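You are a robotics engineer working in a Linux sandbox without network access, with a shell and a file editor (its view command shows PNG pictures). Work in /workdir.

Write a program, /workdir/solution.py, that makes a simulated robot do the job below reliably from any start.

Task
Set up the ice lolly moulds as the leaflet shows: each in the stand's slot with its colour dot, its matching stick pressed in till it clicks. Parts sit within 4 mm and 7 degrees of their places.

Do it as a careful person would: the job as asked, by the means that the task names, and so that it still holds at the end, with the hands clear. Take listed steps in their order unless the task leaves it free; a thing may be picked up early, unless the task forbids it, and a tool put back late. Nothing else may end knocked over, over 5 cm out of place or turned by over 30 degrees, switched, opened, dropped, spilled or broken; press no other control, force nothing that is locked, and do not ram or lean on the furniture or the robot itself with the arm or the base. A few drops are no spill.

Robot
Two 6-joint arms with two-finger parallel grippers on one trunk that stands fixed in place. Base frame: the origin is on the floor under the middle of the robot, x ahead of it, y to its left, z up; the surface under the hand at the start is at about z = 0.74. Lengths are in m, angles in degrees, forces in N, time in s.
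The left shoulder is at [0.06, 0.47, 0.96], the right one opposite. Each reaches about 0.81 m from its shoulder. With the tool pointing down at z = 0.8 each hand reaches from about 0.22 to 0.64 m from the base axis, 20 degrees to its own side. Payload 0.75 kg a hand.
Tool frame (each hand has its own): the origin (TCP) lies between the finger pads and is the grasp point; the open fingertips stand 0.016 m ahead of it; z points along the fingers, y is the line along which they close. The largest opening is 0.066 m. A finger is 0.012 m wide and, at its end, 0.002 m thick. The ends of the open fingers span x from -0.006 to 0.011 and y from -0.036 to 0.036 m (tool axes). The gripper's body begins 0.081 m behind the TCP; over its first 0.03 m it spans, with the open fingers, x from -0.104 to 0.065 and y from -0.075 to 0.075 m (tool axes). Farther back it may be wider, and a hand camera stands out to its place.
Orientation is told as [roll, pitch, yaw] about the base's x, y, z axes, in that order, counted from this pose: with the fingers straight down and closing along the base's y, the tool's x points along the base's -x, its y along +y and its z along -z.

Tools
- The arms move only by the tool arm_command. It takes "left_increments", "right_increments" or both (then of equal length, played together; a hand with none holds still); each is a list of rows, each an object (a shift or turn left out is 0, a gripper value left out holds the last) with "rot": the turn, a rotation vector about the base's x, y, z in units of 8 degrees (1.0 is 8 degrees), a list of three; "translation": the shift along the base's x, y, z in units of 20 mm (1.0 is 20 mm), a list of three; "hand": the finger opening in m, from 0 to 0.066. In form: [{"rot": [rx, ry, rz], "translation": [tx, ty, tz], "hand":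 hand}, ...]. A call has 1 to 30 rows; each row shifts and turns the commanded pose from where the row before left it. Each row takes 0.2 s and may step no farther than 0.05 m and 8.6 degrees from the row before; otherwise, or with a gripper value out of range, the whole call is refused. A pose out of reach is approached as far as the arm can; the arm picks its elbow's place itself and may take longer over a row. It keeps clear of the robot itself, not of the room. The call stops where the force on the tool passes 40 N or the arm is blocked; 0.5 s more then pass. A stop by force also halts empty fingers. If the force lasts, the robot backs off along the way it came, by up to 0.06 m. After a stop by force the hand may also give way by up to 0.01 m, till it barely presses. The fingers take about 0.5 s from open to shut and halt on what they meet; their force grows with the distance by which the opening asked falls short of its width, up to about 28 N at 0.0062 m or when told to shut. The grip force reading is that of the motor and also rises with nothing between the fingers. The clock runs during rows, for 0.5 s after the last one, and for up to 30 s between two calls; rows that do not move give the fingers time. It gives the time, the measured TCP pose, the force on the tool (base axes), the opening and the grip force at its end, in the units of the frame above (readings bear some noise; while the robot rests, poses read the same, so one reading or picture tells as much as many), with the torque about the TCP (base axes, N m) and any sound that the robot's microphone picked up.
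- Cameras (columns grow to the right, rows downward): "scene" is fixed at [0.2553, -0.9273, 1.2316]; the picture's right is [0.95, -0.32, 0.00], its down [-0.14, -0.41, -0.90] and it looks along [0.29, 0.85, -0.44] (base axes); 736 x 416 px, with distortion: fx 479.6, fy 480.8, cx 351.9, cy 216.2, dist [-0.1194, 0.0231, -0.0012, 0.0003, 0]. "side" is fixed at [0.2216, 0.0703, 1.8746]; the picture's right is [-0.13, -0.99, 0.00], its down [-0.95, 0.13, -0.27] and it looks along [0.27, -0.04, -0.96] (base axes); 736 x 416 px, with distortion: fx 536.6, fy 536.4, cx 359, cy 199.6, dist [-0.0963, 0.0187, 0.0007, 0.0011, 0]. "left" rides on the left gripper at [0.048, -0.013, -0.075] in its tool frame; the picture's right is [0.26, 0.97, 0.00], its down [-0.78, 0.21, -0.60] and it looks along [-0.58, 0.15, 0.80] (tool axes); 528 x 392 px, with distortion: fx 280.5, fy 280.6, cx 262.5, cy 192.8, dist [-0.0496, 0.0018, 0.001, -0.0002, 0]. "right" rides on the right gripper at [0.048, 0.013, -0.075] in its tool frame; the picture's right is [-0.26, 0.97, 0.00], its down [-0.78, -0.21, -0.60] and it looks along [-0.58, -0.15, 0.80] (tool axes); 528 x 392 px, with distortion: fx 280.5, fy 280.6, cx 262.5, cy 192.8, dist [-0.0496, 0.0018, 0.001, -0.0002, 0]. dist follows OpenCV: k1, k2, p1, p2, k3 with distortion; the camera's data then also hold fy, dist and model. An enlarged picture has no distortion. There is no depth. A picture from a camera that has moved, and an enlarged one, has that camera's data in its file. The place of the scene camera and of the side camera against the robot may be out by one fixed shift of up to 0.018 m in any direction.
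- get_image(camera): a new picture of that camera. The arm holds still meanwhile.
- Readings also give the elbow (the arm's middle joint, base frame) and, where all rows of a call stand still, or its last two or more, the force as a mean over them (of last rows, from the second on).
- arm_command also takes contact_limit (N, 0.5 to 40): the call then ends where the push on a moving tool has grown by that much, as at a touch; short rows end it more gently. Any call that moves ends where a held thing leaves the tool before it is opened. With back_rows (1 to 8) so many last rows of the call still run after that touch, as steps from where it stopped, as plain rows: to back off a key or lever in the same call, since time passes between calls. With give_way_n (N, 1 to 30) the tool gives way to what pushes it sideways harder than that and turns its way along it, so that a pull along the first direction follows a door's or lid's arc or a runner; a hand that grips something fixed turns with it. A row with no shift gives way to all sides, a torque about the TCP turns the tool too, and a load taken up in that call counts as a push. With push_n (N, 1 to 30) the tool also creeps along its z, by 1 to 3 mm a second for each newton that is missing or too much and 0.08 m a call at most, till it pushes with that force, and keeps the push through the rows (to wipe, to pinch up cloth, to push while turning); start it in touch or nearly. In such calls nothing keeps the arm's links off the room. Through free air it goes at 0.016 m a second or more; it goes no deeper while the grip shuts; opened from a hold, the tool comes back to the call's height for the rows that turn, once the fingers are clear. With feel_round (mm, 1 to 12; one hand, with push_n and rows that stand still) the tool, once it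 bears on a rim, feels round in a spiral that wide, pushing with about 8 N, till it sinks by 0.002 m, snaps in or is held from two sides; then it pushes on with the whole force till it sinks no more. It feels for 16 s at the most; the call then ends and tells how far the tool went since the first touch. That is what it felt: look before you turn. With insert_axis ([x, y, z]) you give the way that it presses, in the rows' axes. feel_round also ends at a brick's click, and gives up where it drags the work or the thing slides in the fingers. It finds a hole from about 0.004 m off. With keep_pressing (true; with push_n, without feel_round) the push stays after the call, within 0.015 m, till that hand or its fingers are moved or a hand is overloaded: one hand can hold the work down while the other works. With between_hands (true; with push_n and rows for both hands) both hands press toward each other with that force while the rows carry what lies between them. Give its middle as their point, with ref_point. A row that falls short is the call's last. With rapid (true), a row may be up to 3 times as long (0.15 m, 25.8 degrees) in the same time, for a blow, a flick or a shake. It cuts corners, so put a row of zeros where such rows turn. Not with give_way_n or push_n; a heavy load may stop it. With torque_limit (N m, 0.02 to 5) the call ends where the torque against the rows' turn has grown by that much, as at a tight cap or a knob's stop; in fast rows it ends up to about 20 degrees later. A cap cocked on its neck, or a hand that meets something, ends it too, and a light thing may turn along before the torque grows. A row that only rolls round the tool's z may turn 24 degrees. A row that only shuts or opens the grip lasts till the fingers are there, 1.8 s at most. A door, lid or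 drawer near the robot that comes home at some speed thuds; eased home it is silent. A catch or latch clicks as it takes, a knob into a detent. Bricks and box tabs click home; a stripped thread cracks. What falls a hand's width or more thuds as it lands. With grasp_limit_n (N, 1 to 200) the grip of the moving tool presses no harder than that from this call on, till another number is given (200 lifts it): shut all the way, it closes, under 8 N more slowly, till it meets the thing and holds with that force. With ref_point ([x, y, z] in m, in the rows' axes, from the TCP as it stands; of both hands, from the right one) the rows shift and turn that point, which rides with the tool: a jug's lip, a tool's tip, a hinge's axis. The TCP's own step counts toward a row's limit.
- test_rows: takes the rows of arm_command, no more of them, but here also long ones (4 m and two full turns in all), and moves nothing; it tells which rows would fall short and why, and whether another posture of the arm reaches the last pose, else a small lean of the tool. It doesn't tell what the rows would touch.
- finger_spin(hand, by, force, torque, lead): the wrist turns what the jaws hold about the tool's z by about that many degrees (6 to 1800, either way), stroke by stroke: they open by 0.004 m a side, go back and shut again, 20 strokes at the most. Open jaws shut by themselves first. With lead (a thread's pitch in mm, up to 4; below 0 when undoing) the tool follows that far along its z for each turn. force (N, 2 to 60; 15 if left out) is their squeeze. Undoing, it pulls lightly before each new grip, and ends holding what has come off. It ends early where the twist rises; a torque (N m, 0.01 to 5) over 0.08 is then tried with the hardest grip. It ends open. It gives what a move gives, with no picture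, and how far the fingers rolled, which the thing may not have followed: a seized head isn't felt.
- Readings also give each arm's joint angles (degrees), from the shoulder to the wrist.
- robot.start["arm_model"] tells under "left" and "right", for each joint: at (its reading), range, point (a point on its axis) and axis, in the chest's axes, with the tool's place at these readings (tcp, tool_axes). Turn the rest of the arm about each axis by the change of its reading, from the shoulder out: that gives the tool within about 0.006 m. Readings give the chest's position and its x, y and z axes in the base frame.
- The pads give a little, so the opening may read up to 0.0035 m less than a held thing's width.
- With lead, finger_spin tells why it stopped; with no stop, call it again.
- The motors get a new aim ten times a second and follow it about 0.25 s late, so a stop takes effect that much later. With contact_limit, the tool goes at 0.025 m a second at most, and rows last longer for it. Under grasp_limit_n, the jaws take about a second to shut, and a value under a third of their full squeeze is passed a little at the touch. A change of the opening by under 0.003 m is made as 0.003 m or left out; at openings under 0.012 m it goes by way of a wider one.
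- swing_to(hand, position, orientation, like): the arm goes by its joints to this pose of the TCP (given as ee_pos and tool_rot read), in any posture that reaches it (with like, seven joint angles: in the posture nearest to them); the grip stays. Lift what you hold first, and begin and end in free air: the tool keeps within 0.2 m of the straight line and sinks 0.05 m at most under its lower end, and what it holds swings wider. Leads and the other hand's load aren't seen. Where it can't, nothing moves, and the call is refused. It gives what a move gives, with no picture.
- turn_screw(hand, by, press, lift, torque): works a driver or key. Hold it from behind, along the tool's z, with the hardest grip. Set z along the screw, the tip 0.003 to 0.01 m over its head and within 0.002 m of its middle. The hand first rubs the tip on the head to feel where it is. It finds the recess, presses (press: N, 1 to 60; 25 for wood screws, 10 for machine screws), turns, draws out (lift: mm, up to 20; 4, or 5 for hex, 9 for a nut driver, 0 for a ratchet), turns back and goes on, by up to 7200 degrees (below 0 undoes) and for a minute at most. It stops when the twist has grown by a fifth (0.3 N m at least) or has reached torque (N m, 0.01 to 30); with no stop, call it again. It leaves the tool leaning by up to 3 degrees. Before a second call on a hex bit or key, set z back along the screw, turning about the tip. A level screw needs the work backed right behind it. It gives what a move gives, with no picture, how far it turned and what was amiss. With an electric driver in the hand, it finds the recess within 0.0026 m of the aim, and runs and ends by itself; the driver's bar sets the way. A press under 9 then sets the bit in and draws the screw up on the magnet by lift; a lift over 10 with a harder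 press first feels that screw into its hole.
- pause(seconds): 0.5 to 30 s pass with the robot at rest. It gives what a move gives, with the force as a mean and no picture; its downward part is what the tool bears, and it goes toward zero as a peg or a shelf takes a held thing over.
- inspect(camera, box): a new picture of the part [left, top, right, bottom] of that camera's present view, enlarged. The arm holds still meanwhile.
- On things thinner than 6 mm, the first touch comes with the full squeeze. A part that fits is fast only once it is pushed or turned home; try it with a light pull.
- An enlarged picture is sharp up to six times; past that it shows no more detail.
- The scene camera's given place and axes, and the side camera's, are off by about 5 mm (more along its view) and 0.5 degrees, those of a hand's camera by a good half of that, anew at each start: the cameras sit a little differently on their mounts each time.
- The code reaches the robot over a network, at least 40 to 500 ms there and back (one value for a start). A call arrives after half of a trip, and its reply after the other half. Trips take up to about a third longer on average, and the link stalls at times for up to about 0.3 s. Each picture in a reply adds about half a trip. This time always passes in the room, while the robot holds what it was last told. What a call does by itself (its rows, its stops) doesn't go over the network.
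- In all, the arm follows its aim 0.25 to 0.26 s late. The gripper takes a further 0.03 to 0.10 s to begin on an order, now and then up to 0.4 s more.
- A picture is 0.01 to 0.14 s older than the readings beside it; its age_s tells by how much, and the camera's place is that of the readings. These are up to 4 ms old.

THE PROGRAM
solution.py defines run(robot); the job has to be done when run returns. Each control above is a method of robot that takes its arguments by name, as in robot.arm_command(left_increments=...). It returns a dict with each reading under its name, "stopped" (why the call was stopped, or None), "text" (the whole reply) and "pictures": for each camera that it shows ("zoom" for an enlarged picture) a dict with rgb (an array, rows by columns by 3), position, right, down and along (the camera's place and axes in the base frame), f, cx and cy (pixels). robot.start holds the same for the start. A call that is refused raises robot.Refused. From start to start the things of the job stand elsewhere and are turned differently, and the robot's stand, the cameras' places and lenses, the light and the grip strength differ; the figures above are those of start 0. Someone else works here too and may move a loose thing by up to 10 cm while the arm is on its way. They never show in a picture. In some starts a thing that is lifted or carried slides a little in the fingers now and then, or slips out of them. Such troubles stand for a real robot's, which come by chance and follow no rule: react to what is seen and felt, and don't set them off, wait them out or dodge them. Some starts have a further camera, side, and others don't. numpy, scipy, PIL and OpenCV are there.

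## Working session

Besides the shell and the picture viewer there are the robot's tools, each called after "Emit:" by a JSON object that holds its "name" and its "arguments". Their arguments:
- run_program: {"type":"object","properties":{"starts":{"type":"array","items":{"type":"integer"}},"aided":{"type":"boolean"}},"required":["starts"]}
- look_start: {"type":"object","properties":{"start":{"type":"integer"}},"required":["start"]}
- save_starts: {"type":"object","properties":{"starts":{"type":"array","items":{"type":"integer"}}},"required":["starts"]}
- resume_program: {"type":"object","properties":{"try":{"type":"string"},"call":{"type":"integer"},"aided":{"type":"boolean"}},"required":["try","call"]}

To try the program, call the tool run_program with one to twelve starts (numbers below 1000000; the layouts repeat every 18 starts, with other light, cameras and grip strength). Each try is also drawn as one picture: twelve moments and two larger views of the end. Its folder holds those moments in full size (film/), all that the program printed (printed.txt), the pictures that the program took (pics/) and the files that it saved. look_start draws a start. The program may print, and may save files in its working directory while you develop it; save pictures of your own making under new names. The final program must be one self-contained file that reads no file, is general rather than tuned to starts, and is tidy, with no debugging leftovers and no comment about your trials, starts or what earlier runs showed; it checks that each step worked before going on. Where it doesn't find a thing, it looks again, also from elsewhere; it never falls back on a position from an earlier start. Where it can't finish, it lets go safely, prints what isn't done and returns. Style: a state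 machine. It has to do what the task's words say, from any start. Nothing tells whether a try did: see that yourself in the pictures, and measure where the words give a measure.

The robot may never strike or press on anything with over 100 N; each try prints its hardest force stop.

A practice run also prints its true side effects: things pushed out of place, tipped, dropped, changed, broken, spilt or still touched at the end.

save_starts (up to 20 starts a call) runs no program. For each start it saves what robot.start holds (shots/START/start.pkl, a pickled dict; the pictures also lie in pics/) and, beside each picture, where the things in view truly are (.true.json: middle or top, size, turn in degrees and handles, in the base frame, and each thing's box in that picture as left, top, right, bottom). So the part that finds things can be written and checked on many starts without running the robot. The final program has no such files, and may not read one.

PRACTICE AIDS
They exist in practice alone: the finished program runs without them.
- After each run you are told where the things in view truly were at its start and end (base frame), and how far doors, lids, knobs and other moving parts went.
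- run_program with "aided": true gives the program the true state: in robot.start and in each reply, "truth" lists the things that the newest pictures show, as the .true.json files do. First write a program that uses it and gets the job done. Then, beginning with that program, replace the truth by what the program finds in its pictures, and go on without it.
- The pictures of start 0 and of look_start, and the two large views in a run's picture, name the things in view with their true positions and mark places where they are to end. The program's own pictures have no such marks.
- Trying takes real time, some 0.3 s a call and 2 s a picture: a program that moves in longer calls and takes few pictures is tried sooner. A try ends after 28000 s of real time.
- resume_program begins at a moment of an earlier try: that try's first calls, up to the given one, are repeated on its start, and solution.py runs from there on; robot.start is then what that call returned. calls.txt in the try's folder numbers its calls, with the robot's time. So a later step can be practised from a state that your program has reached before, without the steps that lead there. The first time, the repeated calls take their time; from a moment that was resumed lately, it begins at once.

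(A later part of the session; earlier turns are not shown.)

```bash
cd /workdir; cat parts/40_vision.py
```

```text
# ---------------------------------------------------------------- pictures and model fitting

def ramp(value, edge, width):
    return np.clip((value - edge) / width + 0.5, 0, 1)


def sample(image, points):
    return cv2.remap(image, points.astype(np.float32), None, cv2.INTER_LINEAR, borderMode=cv2.BORDER_REPLICATE)


def grown(mask, pixels):
    disc = cv2.getStructuringElement(cv2.MORPH_ELLIPSE, (2 * pixels + 1, 2 * pixels + 1))
    return cv2.dilate(mask.astype(np.uint8), disc) > 0


def draw(canvas, outlines, offset=(0, 0)):
    for points in outlines:
        hull = cv2.convexHull(np.clip(points - offset, -2e4, 2e4).astype(np.float32))
        cv2.fillConvexPoly(canvas, np.round(hull * 16).astype(np.int32), 1, shift=4)
    return canvas


def camera_pose(picture):
    u, _, vt = np.linalg.svd(np.array([picture["right"], picture["down"], picture["along"]]).T)
    return pose(u @ vt, picture["position"])


class Shot:
    """An undistorted picture with the pose of its camera, the solids known to be in the way (screens), and masks
    of what may hide a part (blind) and of what may have its colour without being it (alike)."""

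    def __init__(self, picture, gains=(1, 1, 1)):
        self.focal = np.array([picture["f"], picture.get("fy", picture["f"])])
        self.middle = np.array([picture["cx"], picture["cy"]])
        self.size = np.array(picture["rgb"].shape[1::-1])
        K = np.array([[self.focal[0], 0, self.middle[0]], [0, self.focal[1], self.middle[1]], [0, 0, 1]])
        distortion = np.array(picture.get("dist", np.zeros(5)), float)
        maps = cv2.initUndistortRectifyMap(K, distortion, None, K, tuple(map(int, self.size)), cv2.CV_32FC1)
        self.raw = cv2.remap(np.ascontiguousarray(picture["rgb"]), *maps, cv2.INTER_CUBIC,
                             borderMode=cv2.BORDER_REPLICATE)
        self.T, self.screens, self.alike = camera_pose(picture), [], np.zeros(self.raw.shape[:2], bool)
        self.develop(gains)

    def develop(self, gains):
        self.rgb = self.raw.astype(np.float32) / 255 * np.float32(gains)
        self.soft = cv2.GaussianBlur(np.sqrt(self.rgb + 0.02), (0, 0), 0.6)
        self.hue, self.saturation, self.value = cv2.split(cv2.cvtColor(self.rgb, cv2.COLOR_RGB2HSV))
        wood = (np.abs(self.hue - 32) < 12) & (np.abs(self.saturation - 0.4) < 0.17) & (self.value > 0.25)
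        self.wood_saturation = np.clip(np.median(self.saturation[wood]), 0.3, 0.45) if wood.sum() > 3000 else 0.38
        self.blind = (self.value < 0.3) & (self.saturation * self.value < 0.085)
        self.tints = {}

    def local(self, points):
        return (np.asarray(points) - self.T[:3, 3]) @ self.T[:3, :3]

    def project(self, points):
        local = self.local(points)
        return local[..., :2] / np.maximum(local[..., 2:], 0.004) * self.focal + self.middle

    def shows(self, points, border=3):
        pixels = self.project(points)
        inside = (pixels > border) & (pixels < self.size - 1 - border)
        return inside.all(-1) & (self.local(points)[..., 2] > 0.02)

    def on_level(self, pixels, height):
        """Where the rays through the pixels meet the level plane at that height."""
        flat = (np.asarray(pixels) - self.middle) / self.focal
        rays = np.concatenate([flat, np.ones_like(flat[..., :1])], -1) @ self.T[:3, :3].T
        return self.T[:3, 3] + rays * (height - self.T[2, 3]) / np.minimum(rays[..., 2:], -0.02)

    def silhouette(self, solids, T=np.eye(4)):
        canvas = np.zeros(self.size[::-1], np.uint8)
        ahead = [apply(T, solid) for solid in solids if self.local(apply(T, solid))[:, 2].min() > 0]
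        return draw(canvas, [self.project(points) for points in ahead]) > 0

    def tint(self, colour):
        """How much each pixel looks like the plastic of that colour, from 0 to 1."""
        if colour not in self.tints:
            below, above = {"red": (25, 12), "orange": (10, 14), "yellow": (12, 20), "blue": (17, 28)}.get(
                colour, (30, 35))
            warm = self.wood_saturation + 0.22
            least = {"red": 0.4, "orange": warm, "yellow": warm - 0.04, "blue": 0.42}.get(colour, 0.3)
            off = wrapped(self.hue - HUES[colour])
            self.tints[colour] = (ramp(off, -below, 5) * ramp(-off, -above, 5) * ramp(self.saturation, least, 0.16)
                                  * ramp(self.saturation * self.value, 0.06, 0.04)).astype(np.float32)
        return self.tints[colour]

    def own(self, colour):
        return self.tint(colour) * ~self.alike

    def with_twin(self, kind, T):
        """A copy that allows for another part of the colour sought, at pose T."""
        other = copy.copy(self)
        other.alike = self.alike | grown(self.silhouette(SOLIDS[kind], T), 4)
        other.screens = self.screens + [faces(apply(T, solid)) for solid in SOLIDS[kind]]
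        return other


def white_balance(shots):
    """Gains that make the brightest nearly neutral things in these shots white."""
    pixels = np.vstack([cv2.blur(shot.raw, (5, 5))[::3, ::3].reshape(-1, 3) for shot in shots]) / 255
    least, most = pixels.min(1), pixels.max(1)
    pale = (most < 0.96) & (least > 0.55 * most) & (least > 0.35)
    if pale.sum() < 500:
        return np.ones(3)
    white = pixels[pale & (least >= np.percentile(least[pale], 80))]
    return np.clip(np.median(white[:, 1:2] / white, 0), 0.85, 1.2)


def strung(shot, T, loop):
    """Points evenly along a closed convex loop at pose T. Rows: point, pixel, outward normal in the picture."""
    pixels = shot.project(apply(T, loop))
    sides = np.roll(pixels, -1, 0) - pixels
    normals = unit(sides[:, ::-1] * [1, -1])
    normals *= np.sign((normals * (pixels - pixels.mean(0))).sum())
    marks = np.r_[0, np.cumsum(np.linalg.norm(sides, axis=1))]
    count = int(np.clip(marks[-1] / 2.5, 8, 200))
    place = np.interp(marks[-1] * np.arange(count) / count, marks, np.arange(len(marks))) % len(sides)
    side, share = place.astype(int), (place % 1)[:, None]
    points = loop[side] * (1 - share) + np.roll(loop, -1, 0)[side] * share
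    return np.c_[points, shot.project(apply(T, points)), normals[side]]


def outline(shot, T, solid):
    order = cv2.convexHull(shot.project(apply(T, solid)).astype(np.float32), returnPoints=False)[:, 0]
    return strung(shot, T, solid[order])


def depth_in(loop, pixels):
    """How deep the pixels lie inside a strung loop."""
    return ((loop[:, 3:5] * loop[:, 5:7]).sum(1) - pixels @ loop[:, 5:7].T).min(1)


def screened(eye, points, hulls, margin):
    """Which points have one of the convex hulls, grown by the margin, between them and the eye."""
    hidden = np.zeros(len(points), bool)
    for planes in hulls:
        near, far = (at @ planes[:, :3].T + planes[:, 3] - margin for at in (eye, points))
        share = near / np.where(near == far, 1e-12, near - far)
        enter = np.where(near > 0, np.where(far < 0, share, np.inf), 0).max(1)
        hidden |= enter < np.where((near <= 0) & (far > 0), share, 1).min(1)
    return hidden


def in_sight(shot, points):
    return shot.shows(points, 4) & ~screened(shot.T[:3, 3], points, shot.screens, 0.0005)


def lines_of(shot, shape, T):
    """The strung edges of a shape that the shot can show, with their sort: 0 outline, 1 crease, 2 step into shade."""
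    eye, outlines = apply(inverse(T), shot.T[None, :3, 3])[0], [outline(shot, T, solid) for solid in SHAPES[shape]]
    creases = [strung(shot, T, loop) for loop in CREASES[shape]]
    lines = np.vstack(outlines + [line[np.abs([depth_in(loop, line[:, 3:5]) for loop in outlines]).min(0) > 2.5]
                                  for line in creases])
    inner = np.max([depth_in(loop, lines[:, 3:5] + 2 * lines[:, 5:7]) for loop in outlines], 0) > -1.5
    lines = np.c_[lines, inner][~screened(eye, lines[:, :3], FACES[shape], -0.0003)]
    if "mould" in shape and unit(eye - RIM.mean(0))[2] > 0.25:
        mouth, floor = strung(shot, T, MOUTH), strung(shot, T, INNER_FLOOR)
        hollow = np.vstack([mouth, floor[depth_in(mouth, floor[:, 3:5]) > 2.5]])
        lines = np.vstack([lines, np.c_[hollow, np.full(len(hollow), 2)]])
    return lines[in_sight(shot, apply(T, lines[:, :3]))]


def find_edges(shot, image, T, points, normals, reach, least, blind):
    """Look along each normal for the place where image drops, short of what is blind. Rows: point, pixel, normal."""
    inside = shot.shows(apply(T, points), 2)
    points, normals = points[inside], normals[inside]
    if not len(points):
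        return np.zeros((0, 7))
    pixels, steps = shot.project(apply(T, points)), np.arange(-reach - 2.5, reach + 2.6, 0.5)
    total = np.cumsum(sample(image, pixels[:, None] + steps[:, None] * normals[:, None]), 1)
    drop, offsets = (2 * total[:, 4:-4] - total[:, :-8] - total[:, 8:]) / 4, steps[4:-4] + 0.25
    best = np.argmax(np.minimum(drop, 3 * least) * np.exp(-0.5 * (offsets / reach) ** 2) + 0.5 * drop, 1)
    strong = (drop[np.arange(len(best)), best] > least) & (np.abs(offsets[best]) < reach)
    pixels = pixels + offsets[best, None] * normals
    fine = np.arange(-2, 2.1, 0.25)
    colours = sample(shot.rgb, pixels[:, None] + fine[:, None] * normals[:, None])
    slope = np.square(colours[:, 4:] - colours[:, :-4]).sum(-1) ** 2 + 1e-12
    pixels = pixels + (slope @ fine[2:-2] / slope.sum(1))[:, None] * normals
    strong &= ((pixels > 3) & (pixels < shot.size - 4)).all(1)
    hidden = sample(blind.view(np.uint8), pixels[:, None] + np.array([[1.5], [3.5]]) * normals[:, None]).any(1)
    return np.c_[points, pixels, normals][strong & ~hidden]


@dataclass
class Fit:
    T: np.ndarray
    information: np.ndarray
    support: int
    score: float = 0.0
    length: float = 0.0

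    @property
    def gain(self):
        return (2 * self.score - 1) * self.length


def fit_pose(shot, measure, start, prior, reaches, expected=None):
    """Robust fit of a pose to the edges that measure(T, reach) finds, drawn toward the expected pose by prior."""
    T, information, support = start, np.zeros((6, 6)), 0
    expected = start if expected is None else expected
    for reach in reaches:
        edges = measure(T, reach)
        points, pixels, normals = edges[:, :3], edges[:, 3:5], edges[:, 5:7]
        scale = max(0.6, reach / 4)
        for _ in range(3):
            world = apply(T, points)
            local = shot.local(world)
            depth = np.maximum(local[:, 2:], 0.004)
            error = ((shot.project(world) - pixels) * normals).sum(1)
            across = normals * shot.focal / depth
            pull = np.c_[across, -(across * local[:, :2]).sum(1, keepdims=True) / depth] @ shot.T[:3, :3].T
            J = np.c_[pull * MM, np.cross(world - T[:3, 3], pull) * DEG]
            weight = 1 / (1 + (error / scale) ** 2) / (2.5 * scale) ** 2
            information = J.T @ (J * weight[:, None])
            step = np.linalg.solve(information + prior, -J.T @ (weight * error) - prior @ difference(T, expected))
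            T, support = nudged(T, step), int((np.abs(error) < 1.5 * scale).sum())
    return Fit(T, information, support)


def finger_fit(shot, opening):
    """Pose of the tool from its fingers' edges; the shot's camera pose is to be given in the tool frame."""
    darkness, nothing = -np.log(np.maximum(shot.value, 0.25)), np.zeros_like(shot.blind)

    def measure(T, reach):
        lines = np.vstack([outline(shot, T, finger) for finger in fingers(opening, FINGER_SECTIONS[:2])])
        ends = lines[lines[:, 2] > -0.012]
        return find_edges(shot, darkness, T, ends[:, :3], ends[:, 5:], reach, 0.2, nothing)

    starts = [pose(p=np.array(shift) * MM) for shift in itertools.product((-3, 3), (-2, 2), (0,))]
    return max((fit_pose(shot, measure, start, belief([3] * 3, [0.25] * 3), (12, 8, 5, 3, 3), np.eye(4))
                for start in starts), key=lambda fit: fit.support)


def level_edges(shot, image, T, points, outward, reach, least, blind):
    """find_edges for points on level edges, whose outward directions are given in the thing's frame."""
    pixels = shot.project(apply(T, points))
    along = shot.project(apply(T, points + np.cross(UP, outward) * 1e-4)) - pixels
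    normals = unit(along[:, ::-1] * [1, -1])
    normals *= np.sign(((shot.project(apply(T, points + outward * 1e-4)) - pixels) * normals).sum(1))[:, None]
    return find_edges(shot, image, T, points, normals, reach, least, blind)


def rectangle_rim(half_x, half_y, z):
    """Points round a level rectangle and their outward directions."""
    points, outward = [], []
    for way in np.array([[1.0, 0, 0], [-1, 0, 0], [0, 1, 0], [0, -1, 0]]):
        half = np.array([half_x, half_y, 0])
        along = np.cross(UP, way) * half
        share = np.linspace(-0.94, 0.94, int(np.linalg.norm(along) / 0.003))
        points.append(way * half + share[:, None] * along + z * UP)
        outward.append(np.tile(way, (len(share), 1)))
    return np.vstack(points), np.vstack(outward)


def circle(radius, count=16):
    return about(2, np.arange(count) * 360 / count)[:, :, 0] * radius


def facing(shot, T, points, outward):
    """Cosine between each outward direction and the way to the camera."""
    return (unit(apply(inverse(T), shot.T[None, :3, 3]) - points) * outward).sum(1)


def dots_in(shot):
    """Small coloured spots on white: (colour, pixel)."""
    found = []
    for colour in HUES:
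        count, labels, stats, centres = cv2.connectedComponentsWithStats((shot.tint(colour) > 0.5).astype(np.uint8))
        for k in range(1, count):
            width, height, area = stats[k, 2:]
            if 12 < area < 2500 and area > 0.5 * width * height:
                around = centres[k] + circle(1)[None, :, :2] * (np.array([width, height]) / 2 + 2.5)
                if np.median(sample(shot.saturation, around)) < 0.22 and np.median(sample(shot.value, around)) > 0.3:
                    found.append((colour, centres[k]))
    return found


def dot_row(shot):
    """The stand's row of dots from left to right, if at least four show: (colour, place)."""
    dots = dots_in(shot)
    places = np.array([shot.on_level(pixel, STAND_TOP) for _, pixel in dots]).reshape(-1, 3)
    best = []
    for first, second in itertools.permutations(range(len(dots)), 2):
        pitch = places[second] - places[first]
        if pitch[1] < 0 and abs(np.linalg.norm(pitch) - 0.052) < 0.009:
            row = [first, second]
            while len(row) < 6:
                miss = np.linalg.norm(places - (2 * places[row[-1]] - places[row[-2]]), axis=1)
                if miss.min() > 0.007 or dots[miss.argmin()][0] in [dots[k][0] for k in row]:
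                    break
                row.append(miss.argmin())
            best = max(best, row, key=len)
    return [(dots[k][0], places[k]) for k in best] if len(best) >= 4 else []


def dots_near(shot, order, stand, within):
    """The stand's dots that show about where they should: (place on the stand, pixel)."""
    return [(DOTS[k], pixel) for colour, pixel in dots_in(shot) for k in [order.index(colour)]
            if np.linalg.norm(shot.on_level(pixel, stand[2, 3]) - apply(stand, DOTS)[k]) < within]


def stand_fit(shot, order, start, prior, wide=False):
    """Pose of the stand's top from its dots, slots and edges."""
    white = cv2.GaussianBlur(np.log(shot.rgb.min(2) + 0.08), (0, 0), 0.6)
    plastic = grown(np.maximum.reduce([shot.tint(colour) for colour in HUES]) > 0.5, 1) | shot.blind
    slot = ring(14.95, 22.9, 0)
    into_slot = unit(np.cross(UP, np.roll(slot, -1, 0) - np.roll(slot, 1, 0)))
    slots = np.vstack([slot + [x, 0, 0] for x in SLOT_PLACES])
    into_slots = np.tile(into_slot, (6, 1))
    rim, outward = rectangle_rim(*STAND_SIZE[:2] / 2, 0)

    def measure(T, reach):
        near, far = facing(shot, T, slots, into_slots) < -0.03, facing(shot, T, rim, outward) < -0.03
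        edges = [level_edges(shot, white, T, slots[near], into_slots[near], reach, 0.05, plastic),
                 level_edges(shot, white, T, rim[far], outward[far], reach, 0.05, plastic)]
        for colour, dot in zip(order, DOTS):
            edges.append(level_edges(shot, shot.tint(colour), T, dot + circle(0.0062), circle(1), reach, 0.35,
                                     shot.blind))
        return np.vstack(edges)

    starts = [start]
    if wide:
        pairs = dots_near(shot, order, start, 0.045)
        if len(pairs) >= 2:
            points, pixels = map(np.array, zip(*pairs))
            drawn = np.linalg.cholesky(prior).T
            step = least_squares(lambda x: np.r_[(shot.project(apply(nudged(start, x), points)) - pixels).ravel(),
                                                 drawn @ x], np.zeros(6), loss="soft_l1").x
            hinge = nudged(start, step) @ pose(p=(0, DOT_OFFSET, 0))
            starts += [hinge @ pose(about(0, tip)) @ pose(p=(0, -DOT_OFFSET, 0)) for tip in (-3, 0, 3)]
    return max((fit_pose(shot, measure, T, prior, (6, 4, 3, 2.5), start) for T in starts), key=lambda fit: fit.support)


def evidence(shot, colour, blind):
    """Per pixel: 1 for the colour, 0 where it may be hidden, -1 where it is plainly absent."""
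    tint = shot.own(colour)
    return tint - (1 - tint) * np.where(blind | shot.alike | (shot.value > 0.97), 0.05, 1).astype(np.float32)


def hiding(shot, colour):
    """Pixels behind which a part of that colour may go on unseen."""
    others = np.maximum.reduce([shot.tint(name) for name in HUES if name != colour]) > 0.5
    return shot.blind | others


def match_lines(shot, colour, cover, lines, reach):
    """For each strung point: how far out its likeliest edge lies (NaN for none), whether the picture bears the point
    out (1), does not (0) or shows the colour running on past it (-1), and whether it is hidden."""
    pixels, normals, sort = lines[:, None, 3:5], lines[:, None, 5:7], lines[:, 7].astype(int)
    steps = np.arange(-reach - 1.5, reach + 1.6, 0.5)
    across, along = pixels + steps[:, None] * normals, 1.2 * normals[..., ::-1] * [1, -1]
    one, two = sample(shot.soft, across + along), sample(shot.soft, across - along)
    rise = ((one + two)[:, 4:] - (one + two)[:, :-4]) / 4
    slopes, skew = np.linalg.norm(rise, axis=-1), np.linalg.norm(one - two, axis=-1)[:, 3:-3] / 2.4
    before, slope, after, offsets = slopes[:, :-2], slopes[:, 1:-1], slopes[:, 2:], steps[3:-3]
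    tints = sample(shot.tint(colour), across)
    inside, either = tints[:, :-6], np.maximum(tints[:, :-6], tints[:, 6:])
    outside = tints[:, 6:] * (1 - sample(shot.alike.view(np.uint8), across[:, 6:]))
    likely = np.choose(sort[:, None], [(0.35 + 0.65 * inside) * (1 - 0.85 * outside), 0.6 * either,
                                       (0.35 + 0.65 * either) * (rise.sum(-1)[:, 1:-1] > 0)])
    peak = (slope >= before) & (slope > after) & (slope > 0.006) & (skew < 0.7 * slope)
    merit = peak * likely * slope / (slope + 0.03) * np.exp(-0.5 * (offsets / reach) ** 2)
    best = np.arange(len(lines)), merit.argmax(1)
    offset = offsets[best[1]] + (after - before)[best] / np.maximum(2 * slope - before - after, 1e-9)[best] / 4
    borne_out = ((merit > 0.03) | ((inside - tints[:, 6:] > 0.7) & (sort[:, None] == 0)))[:, np.abs(offsets) <= 1].any(1)
    leak = (sort == 0) & (outside[:, -4:].min(1) > 0.5)
    found = merit[best] > 0.03
    covered = sample(cover, pixels + ((offset * found)[:, None] + [-2.5, 2.5])[..., None] * normals) > 0.5
    hidden = np.choose(sort, [covered[:, 0] & (inside.max(1) < 0.5), covered.any(1), False])
    return np.where(found, offset, np.nan), np.where(leak, -1, borne_out), hidden


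def part_fit(shot, shape, colour, start, prior, reaches, cover, expected=None):
    """Fit a part's edges. The score tells what share of them the picture bears out, and length is theirs in mm."""
    tint = shot.tint(colour)
    cover = (cover & (tint < 0.5)).astype(np.float32)

    def measure(T, reach):
        lines = lines_of(shot, shape, T)
        if not len(lines):
            return lines
        offset, _, hidden = match_lines(shot, colour, cover, lines, reach)
        lines[:, 3:5] += offset[:, None] * lines[:, 5:7]
        return lines[np.isfinite(offset) & ~hidden]

    fit = fit_pose(shot, measure, start, prior, reaches, expected)
    lines, face = lines_of(shot, shape, fit.T), shot.silhouette(SHAPES[shape], fit.T) & (cover < 0.5)
    if len(lines) and face.any():
        _, verdicts, hidden = match_lines(shot, colour, cover, lines, 2)
        weight = np.where(lines[:, 7] == 1, 0.5, 1) * ~hidden
        fit.score = weight @ verdicts / max(weight.sum(), 10) * min(0.4 + 1.2 * tint[face].mean(), 1)
        fit.length = weight.sum() * 2.5 * shot.local(fit.T[:3, 3])[2] / shot.focal[0] / MM
    return fit


def best_fit(shot, shape, colour, starts, prior, cover, expected=None):
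    """The best of the fits from each start, looking both close to it and widely round it."""
    return max((part_fit(shot, shape, colour, start, prior, reaches, cover, expected) for start in starts
                for reaches in ((4, 3, 2, 2), (16, 12, 8, 6, 4, 3, 2, 2))), key=lambda fit: fit.gain)
```

```bash
cd /workdir; cat parts/50_arm.py parts/60_world.py
```

```text
# ---------------------------------------------------------------- calibrated arms

class Setback(Exception):
    """A step did not work; the state machine tries it anew."""


class Stopped(Setback):
    """A move ended early: on a touch, or because the held part left the fingers."""


class Arm:
    """One arm. Poses given and returned are true ones; joint angles are those that the motors read."""

    ERROR_SPREAD = np.array([1.5, 1, 1, 2.5, 2, 3, 4, 4, 3, 0.4, 0.4, 0.7, 0.7, 0.7, 0.3, 0.3, 0.3])

    def __init__(self, robot, hand):
        self.robot, self.hand = robot, hand
        self.given_mount = inverse(read_pose(robot.start, hand)) @ camera_pose(robot.start["pictures"][hand])
        self.mount, self.mount_shifts = self.given_mount, []
        self.errors = np.zeros(len(self.ERROR_SPREAD))
        self.gains = np.ones(3)
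        self.command = self.held = self.in_hand = None
        self.heard_click = False
        self.eye = Shot(robot.start["pictures"][hand])
        self.take(robot.start)

    def take(self, reply):
        self.reply = reply
        self.q = joints_near(self.hand, read_pose(reply, self.hand), read_joints(reply, self.hand))
        if np.isnan(self.q).any():
            self.q = read_joints(reply, self.hand)
        self.opening = reply[self.hand + "_opening"]
        self.heard_click |= any(sound in str(reply.get("heard")) for sound in ("snap", "click"))

    def footing(self, errors):
        base = pose(p=shoulder(self.hand))
        return nudged(base, np.r_[errors[6:11], 0]) @ inverse(base)

    def pose_at(self, q, errors=None):
        errors = self.errors if errors is None else errors
        return self.footing(errors) @ tool_pose(self.hand, q + errors[:6])

    def joints(self, T):
        return joints_for(self.hand, inverse(self.footing(self.errors)) @ T) - self.errors[:6]

    def camera_at(self, q, errors=None):
        errors = self.errors if errors is None else errors
        return self.pose_at(q, errors) @ nudged(np.eye(4), errors[11:]) @ self.mount

    @property
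    def T(self):
        return self.pose_at(self.q)

    def look(self, picture=None):
        """A picture from the hand's camera; with empty, wide open fingers it also refines the camera's mount."""
        picture = picture or self.robot.get_image(camera=self.hand)["pictures"][self.hand]
        shot = Shot(picture, self.gains)
        q = joints_near(self.hand, shot.T @ inverse(self.given_mount), self.q)
        self.q = self.q if np.isnan(q).any() else q
        if len(self.mount_shifts) < 5 and self.opening > WIDE_OPEN - 0.001:
            shot.T = self.given_mount
            fit = finger_fit(shot, WIDE_OPEN)
            if fit.support > 80:
                self.mount_shifts.append(difference(fit.T, np.eye(4)))
                self.mount = inverse(nudged(np.eye(4), np.median(self.mount_shifts, 0))) @ self.given_mount
        shot.T, shot.arm, shot.q = self.camera_at(self.q), self, self.q
        shot.screens = [faces(apply(self.T, finger)) for finger in fingers(self.opening)]
        shot.alike = grown(shot.silhouette(fingers(self.opening), self.T), 2) & (shot.value < 0.5)
        shot.blind |= shot.alike & (shot.saturation < 0.4)
        return shot

    def sees(self, q, points, opening):
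        """For each posture, which of the points the camera has in view past the fingers and their load."""
        eye = self.eye
        eye.T = inverse(self.T) @ self.camera_at(self.q)
        cover = eye.silhouette(fingers(opening))
        if self.held:
            cover |= eye.silhouette(SOLIDS[self.held.kind], self.in_hand)
        points = apply(inverse(self.pose_at(q)), points)
        hidden = sample(grown(cover, 8).astype(np.float32), eye.project(points)) > 0.5
        return eye.shows(points, 12) & ~hidden

    def balance(self, shots):
        self.gains = white_balance(shots)
        for shot in shots:
            blind = shot.blind
            shot.develop(self.gains)
            shot.blind |= blind

    def fix_command(self):
        """Make the commanded pose a known one, without moving."""
        q = self.q + friction_band(self.hand, self.q)[0]
        T = tool_pose(self.hand, q)
        angles = Rotation.from_matrix(T[:3, :3] @ POINTING_DOWN).as_euler("xyz", degrees=True)
        self.take(self.robot.swing_to(hand=self.hand, position=T[:3, 3].tolist(), orientation=angles.tolist(),
                                      like=np.insert(q, 2, 0).tolist()))
        self.command = T

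    def rows_to(self, q):
        """Rows that take the commanded pose to these commanded joint angles."""
        target = tool_pose(self.hand, q)
        step, self.command = difference(target, self.command), target
        count = int(max(np.linalg.norm(step[:3]) / 48, np.linalg.norm(step[3:]) / 8.4)) + 1
        return [{"translation": (step[:3] / count / 20).tolist(), "rot": (step[3:] / count / 8).tolist()}] * count

    def play(self, rows, **options):
        for first in range(0, len(rows), 30):
            self.take(self.robot.arm_command(**{self.hand + "_increments": rows[first:first + 30]}, **options))
            if self.reply["stopped"] or "out of reach" in self.reply["text"]:
                self.command = None
                raise Stopped(self.reply["stopped"] or "a pose was out of reach")

    def follow(self, legs, opening=None, **options):
        """Go through stacks of joint angles, each joint commanded ahead by what its friction holds it back."""
        if self.command is None:
            self.fix_command()
        rows, last = [], self.q
        for leg in legs:
            way = np.clip(np.diff(np.vstack([last, leg]), axis=0) * len(leg) / 0.12, -1, 1)
            middle, half = friction_band(self.hand, leg)
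            rows += [row for q in leg + middle + half * way for row in self.rows_to(q)] + [{}]
            last = leg[-1]
        if opening is not None:
            rows[0] = dict(rows[0], hand=float(opening))
        self.play(rows + [{}], **options)

    def line(self, A, B, step=10):
        """Joint angles along the straight way between two poses, step mm apart."""
        distance, angle = apart(A, B)
        count = int(max(distance / step, angle / 5)) + 1
        return self.joints(np.array([between(A, B, (k + 1) / count) for k in range(count)]))

    def glide(self, *poses, step=10, **options):
        legs = [self.line(A, B, step) for A, B in zip((self.T,) + poses, poses)]
        if any(np.isnan(leg).any() for leg in legs):
            raise Stopped("out of reach")
        self.follow(legs, **options)

    def trim(self, q, share):
        """The arm was sent to q through free air: allow from now on for that share of what it has missed by."""
        miss = difference(tool_pose(self.hand, self.q), tool_pose(self.hand, q))
        self.command = nudged(self.command, share * np.clip(miss, [-3] * 3 + [-1] * 3, [3] * 3 + [1] * 3))

    def settle(self, T, within=0.8):
        for _ in range(3):
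            if apart(self.T, T)[0] > within:
                self.trim(self.joints(T), 0.7)
                self.glide(T)

    def grip(self, opening, force=200):
        self.play([{"hand": float(min(opening, WIDE_OPEN))}, {}], grasp_limit_n=force)

    def press(self, T, force):
        """Command the arm beyond the pose T by what its soft joints need to press down there with that force."""
        q = self.joints(T)
        self.follow([(q + JOINT_GIVE * joint_load(self.hand, q, [(force, 5, T[:3, 3])]))[None]])

    def relax(self):
        """Take the command back to where the arm is, so that it stops pushing."""
        if self.command is None:
            self.fix_command()
        else:
            self.play(self.rows_to(self.q + friction_band(self.hand, self.q)[0]) + [{}])

    def hold(self, part, T):
        """Note that the fingers have shut on a part that was at pose T; they turn its nearest face flat."""
        in_hand, hinge = inverse(self.T) @ T, pose(p=PINCH)
        face = max((sign * in_hand[:3, axis] for axis in (0, 1) for sign in (1, -1)), key=lambda normal: normal[1])
        turn = unit(np.cross(face, [0, 1, 0])) * np.arccos(min(face[1], 1)) / DEG
        self.held, self.in_hand = part, nudged(hinge, np.r_[0, 0, 0, turn]) @ inverse(hinge) @ in_hand
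        self.in_hand[1, 3] = 0


def calibrate(arms, shots, order, stand):
    """Find the arms' errors and the stand's pose together, from the shots that show the stand. Gives that pose."""
    arms, size, slack = list(arms), len(Arm.ERROR_SPREAD), np.diag([0.5] * 3 + [0.2] * 3) ** 2

    def view_in(shot, prior, wide):
        fit = stand_fit(shot, order, stand, prior, wide)
        information = fit.information @ np.linalg.inv(np.eye(6) + slack @ fit.information)
        values, vectors = np.linalg.eigh((information + information.T) / 2)
        return shot.q, inverse(shot.T) @ fit.T, (vectors * np.sqrt(np.abs(values))).T * (fit.support >= 70)

    def stand_at(x):
        return pose(about(2, x[-1]), (*x[-3:-1] * MM, STAND_TOP))

    def misfit(x, views):
        terms, wanted = [x[:2 * size] / np.tile(Arm.ERROR_SPREAD, 2)], stand_at(x)
        for arm, errors, (q, seen, weights) in zip(arms, x[:2 * size].reshape(2, -1), views):
            found = arm.camera_at(q, errors) @ seen
            turn = Rotation.from_matrix(found[:, :3, :3] @ wanted[:3, :3].T).as_rotvec()
            error = (weights @ np.c_[(found[:, :3, 3] - wanted[:3, 3]) / MM, turn / DEG][..., None])[..., 0]
            terms.append((error / (1 + np.square(error).sum(1, keepdims=True) / 12) ** 0.25).ravel())
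        return np.concatenate(terms)

    for prior, wide in ((belief([25] * 3, [3] * 3), True), (belief([4] * 3, [1] * 3), False)):
        views = [[view_in(shot, prior, wide) for shot in shots
                  if shot.arm is arm and shot.shows(apply(stand, DOTS)).sum() >= 2] for arm in arms]
        if not all(views):
            raise Setback("one hand has not seen the stand")
        start = np.concatenate([arm.errors for arm in arms] + [stand[:2, 3] / MM, [heading(stand[:, 0])]])
        x = least_squares(misfit, start, max_nfev=25, args=([list(map(np.array, zip(*own))) for own in views],)).x
        stand = stand_at(x)
        for arm, errors in zip(arms, x[:2 * size].reshape(2, -1)):
            arm.errors = errors
        for shot in shots:
            shot.T = shot.arm.camera_at(shot.q)
    return stand


# ---------------------------------------------------------------- what stands where, and what touches what

def shut_hand(hand):
    """The shut gripper as balls (x, y, z, radius) in the tool frame, padded more the farther they are from the tips."""
    sections, balls = np.array(FINGER_SECTIONS)[::-1], []
    for z in (14.5, 8, 0, -9, -19, -29, -40, -50, -61):
        x_from, x_to, inner, outer = (np.interp(z, sections[:, 0], column) for column in sections.T[1:])
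        radius = (outer - inner) / 2
        balls += [(x, side * (inner + radius), z, radius) for side in (1, -1)
                  for x in np.linspace(x_from + 0.8 * radius, x_to - 0.8 * radius, 3)]
    balls += [(x, y, -85, 14) for x in (-9, 9) for y in np.linspace(-64, 64, 7)]
    camera = -13 * SIDE[hand]
    balls += [(56, camera, -79, 17), (38, camera, -92, 14), (22, 0, -100, 16), (-5, 0, -110, 32), (-42, 0, -112, 28),
              (-86, -11, -115, 22), (-86, 11, -115, 22), (-72, 0, -125, 26), (0, 0, -150, 34), (0, 0, -200, 36)]
    balls = np.array(balls) * MM
    balls[:, 3] += 0.03 * np.linalg.norm(balls[:, :3] - PINCH, axis=1)
    return balls


SHUT_HANDS = {hand: shut_hand(hand) for hand in HANDS}
IN_FINGER = SHUT_HANDS["left"][:, 2] > -0.07


def hand_balls(hand, opening):
    balls = SHUT_HANDS[hand]
    return balls + np.multiply.outer(opening, np.outer(np.sign(balls[:, 1]) * IN_FINGER, [0, 0.5, 0, 0]))


def part_balls(kind):
    if kind == "mould":
        balls = [(0, y, z, 13.5 + z / 19) for y in (-8, 8) for z in (-27, -9, 9, 27)]
    else:
        balls = [(0, y, z, 4.5) for y in (-6.5, 6.5) for z in (16, 25, 34, 42)]
        balls += [(0, y, z, 2.5) for y in (-3, 3) for z in (-12, -20, -28, -36, -44)]
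        balls += [(*point[:2] / MM, 6, 2.5) for point in ring(15.5, 23.5, 0, 16)] + [(0, y, 2, 5) for y in (-13, 13)]
    return np.array(balls) * MM


def placed(T, balls):
    centres = apply(T, balls[..., :3])
    return np.concatenate([centres, np.broadcast_to(balls[..., 3:], centres.shape[:-1] + (1,))], -1)


def box(T, centre, half):
    """A box in the frame T, sizes in mm."""
    return T @ pose(p=np.array(centre) * MM), np.array(half) * MM


BENCH_TOP = box(np.eye(4), (0, 0, 700), (200, 800, 100))
BENCH = BENCH_TOP[0], BENCH_TOP[1] + 0.045


def part_boxes(kind, T):
    if kind == "mould":
        return [box(T, (0, 0, 18), (15, 23, 19.5)), box(T, (0, 0, -19), (13, 21, 18.5))]
    return [box(T, (0, 0, 27), (4.5, 11, 20)), box(T, (0, 0, 7), (17.5, 25.5, 2)),
            box(T, (0, 0, 1.5), (12, 20, 3.5)), box(T, (0, 0, -24), (2, 5.3, 23))]


def clearance(balls, boxes, floor=TABLE, enough=0.03):
    """Least gap between each set of balls and the boxes or the floor, looked at up to enough."""
    flat = balls.reshape(-1, 4)
    gaps = np.minimum(flat[:, 2] - flat[:, 3] - floor, enough)
    low, high = (flat[:, :3] - flat[:, 3:] - enough).T.copy(), (flat[:, :3] + flat[:, 3:] + enough).T.copy()
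    for T, half in boxes:
        spread = np.abs(T[:3, :3]) @ half
        near = np.flatnonzero(low[2] < T[2, 3] + spread[2])
        for axis in (1, 0):
            near = near[(low[axis, near] < T[axis, 3] + spread[axis]) & (high[axis, near] > T[axis, 3] - spread[axis])]
        out = np.abs((flat[near, :3] - T[:3, 3]) @ T[:3, :3]) - half
        distance = np.linalg.norm(np.maximum(out, 0), axis=1) + np.minimum(out.max(1), 0)
        gaps[near] = np.minimum(gaps[near], distance - flat[near, 3])
    return gaps.reshape(balls.shape[:-1]).min(-1)


def blocked(eyes, points, boxes):
    """[eye, point]: whether one of the boxes is in between. What is right round the point does not count."""
    hit = np.zeros((len(eyes), len(points)), bool)
    for T, half in boxes:
        start, end = apply(inverse(T), eyes)[:, None], apply(inverse(T), points)
        shares = [(sign * half - start) / (end - start + 1e-12) for sign in (1, -1)]
        hit |= np.maximum(np.minimum(*shares).max(-1), 0) < np.minimum(np.maximum(*shares).min(-1), 0.96)
    return hit


def gap_between(A, B):
    """Least gap between two sets of balls (or stacks of them)."""
    distance = np.linalg.norm(A[..., :, None, :3] - B[..., None, :, :3], axis=-1)
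    return (distance - A[..., :, None, 3] - B[..., None, :, 3]).min((-1, -2))


def link_balls(arm, q):
    elbow, wrist = links(arm.hand, q + arm.errors[:6])[:2]
    share = np.linspace(0.1, 1, 6)[:, None]
    centres = wrist[..., None, :] * (1 - share) + elbow[..., None, :] * share
    return np.concatenate([centres, np.full(centres.shape[:-1] + (1,), 0.04)], -1)


def arm_balls(arm, q, opening=None):
    """Gripper, forearm and whatever the gripper holds, at joint angles q."""
    balls = hand_balls(arm.hand, arm.opening if opening is None else opening)
    if arm.held:
        balls = np.vstack([balls, placed(arm.in_hand, part_balls(arm.held.kind))])
    return np.concatenate([placed(arm.pose_at(q), balls), link_balls(arm, q)], -2)


def lowest(kind, T):
    return apply(T, np.vstack(SOLIDS[kind]))[..., 2].min(-1)


def resting(kind, R, place, floor=TABLE):
    """The pose of a part that is turned by R and rests on the floor."""
    T = pose(R, np.asarray(place) * [1, 1, 0])
    return shifted(T, (floor - lowest(kind, T))[..., None] * UP)


@dataclass(eq=False)
class Part:
    kind: str
    colour: str
    T: np.ndarray = None
    last_place: np.ndarray = None
    studied: bool = False
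    seated: bool = False
    clicked: bool = False
    setbacks: int = 0
    stops: int = 0

    def __str__(self):
        return f"{self.colour} {self.kind}"

    def lose(self, near):
        self.T, self.last_place, self.seated = None, near[:3, 3], False


@dataclass
class World:
    parts: dict = field(default_factory=lambda: {(kind, colour): Part(kind, colour) for kind in SOLIDS for colour in HUES})
    order: list = field(default_factory=list)
    stand: np.ndarray = None
    drainer: np.ndarray = None
    leaflet: np.ndarray = None
    heaps: list = field(default_factory=list)

    def goal(self, part):
        slot = self.stand @ pose(p=(SLOT_PLACES[self.order.index(part.colour)], 0, 0))
        return slot @ STICK_IN_MOULD if part.kind == "stick" else slot

    def partner(self, part):
        return self.parts["stick" if part.kind == "mould" else "mould", part.colour]

    def steps(self):
        """The leaflet's steps: three moulds, the other three, then their sticks in the same way."""
        return [[self.parts[kind, colour] for colour in half] for kind in SOLIDS
                for half in (self.order[:3], self.order[3:])]

    def loose(self):
        return [part for part in self.parts.values() if part.T is not None and not part.seated]

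    def move_stand(self, T):
        for part in self.parts.values():
            if part.seated:
                part.T = T @ inverse(self.stand) @ part.T
        self.stand = T

    def stand_box(self):
        return box(self.stand, (0, 0, -22), STAND_SIZE / 2 / MM)

    def drainer_boxes(self):
        if self.drainer is None:
            return []
        return [box(self.drainer, (0, 0, -2), (80, 100, 2)), box(self.drainer, (0, 98, -31), (80, 2, 31)),
                box(self.drainer, (0, -98, -31), (80, 2, 31)), box(self.drainer, (0, 0, -62), (108, 108, 4))]

    def fixtures(self):
        boxes = [box(pose(p=shoulder(hand)), (0, 0, -100), (90, 90, 160)) for hand in HANDS]
        boxes += [BENCH] + self.drainer_boxes() + self.heaps
        if self.stand is not None:
            boxes.append(self.stand_box())
        if self.leaflet is not None:
            boxes.append(box(self.leaflet @ pose(about(1, 27)), (40, 0, 150), (44, 215, 155)))
        return boxes

    def boxes(self, *without):
        return self.fixtures() + [piece for part in self.parts.values() if part.T is not None and part not in without
                                  for piece in part_boxes(part.kind, part.T)]
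```

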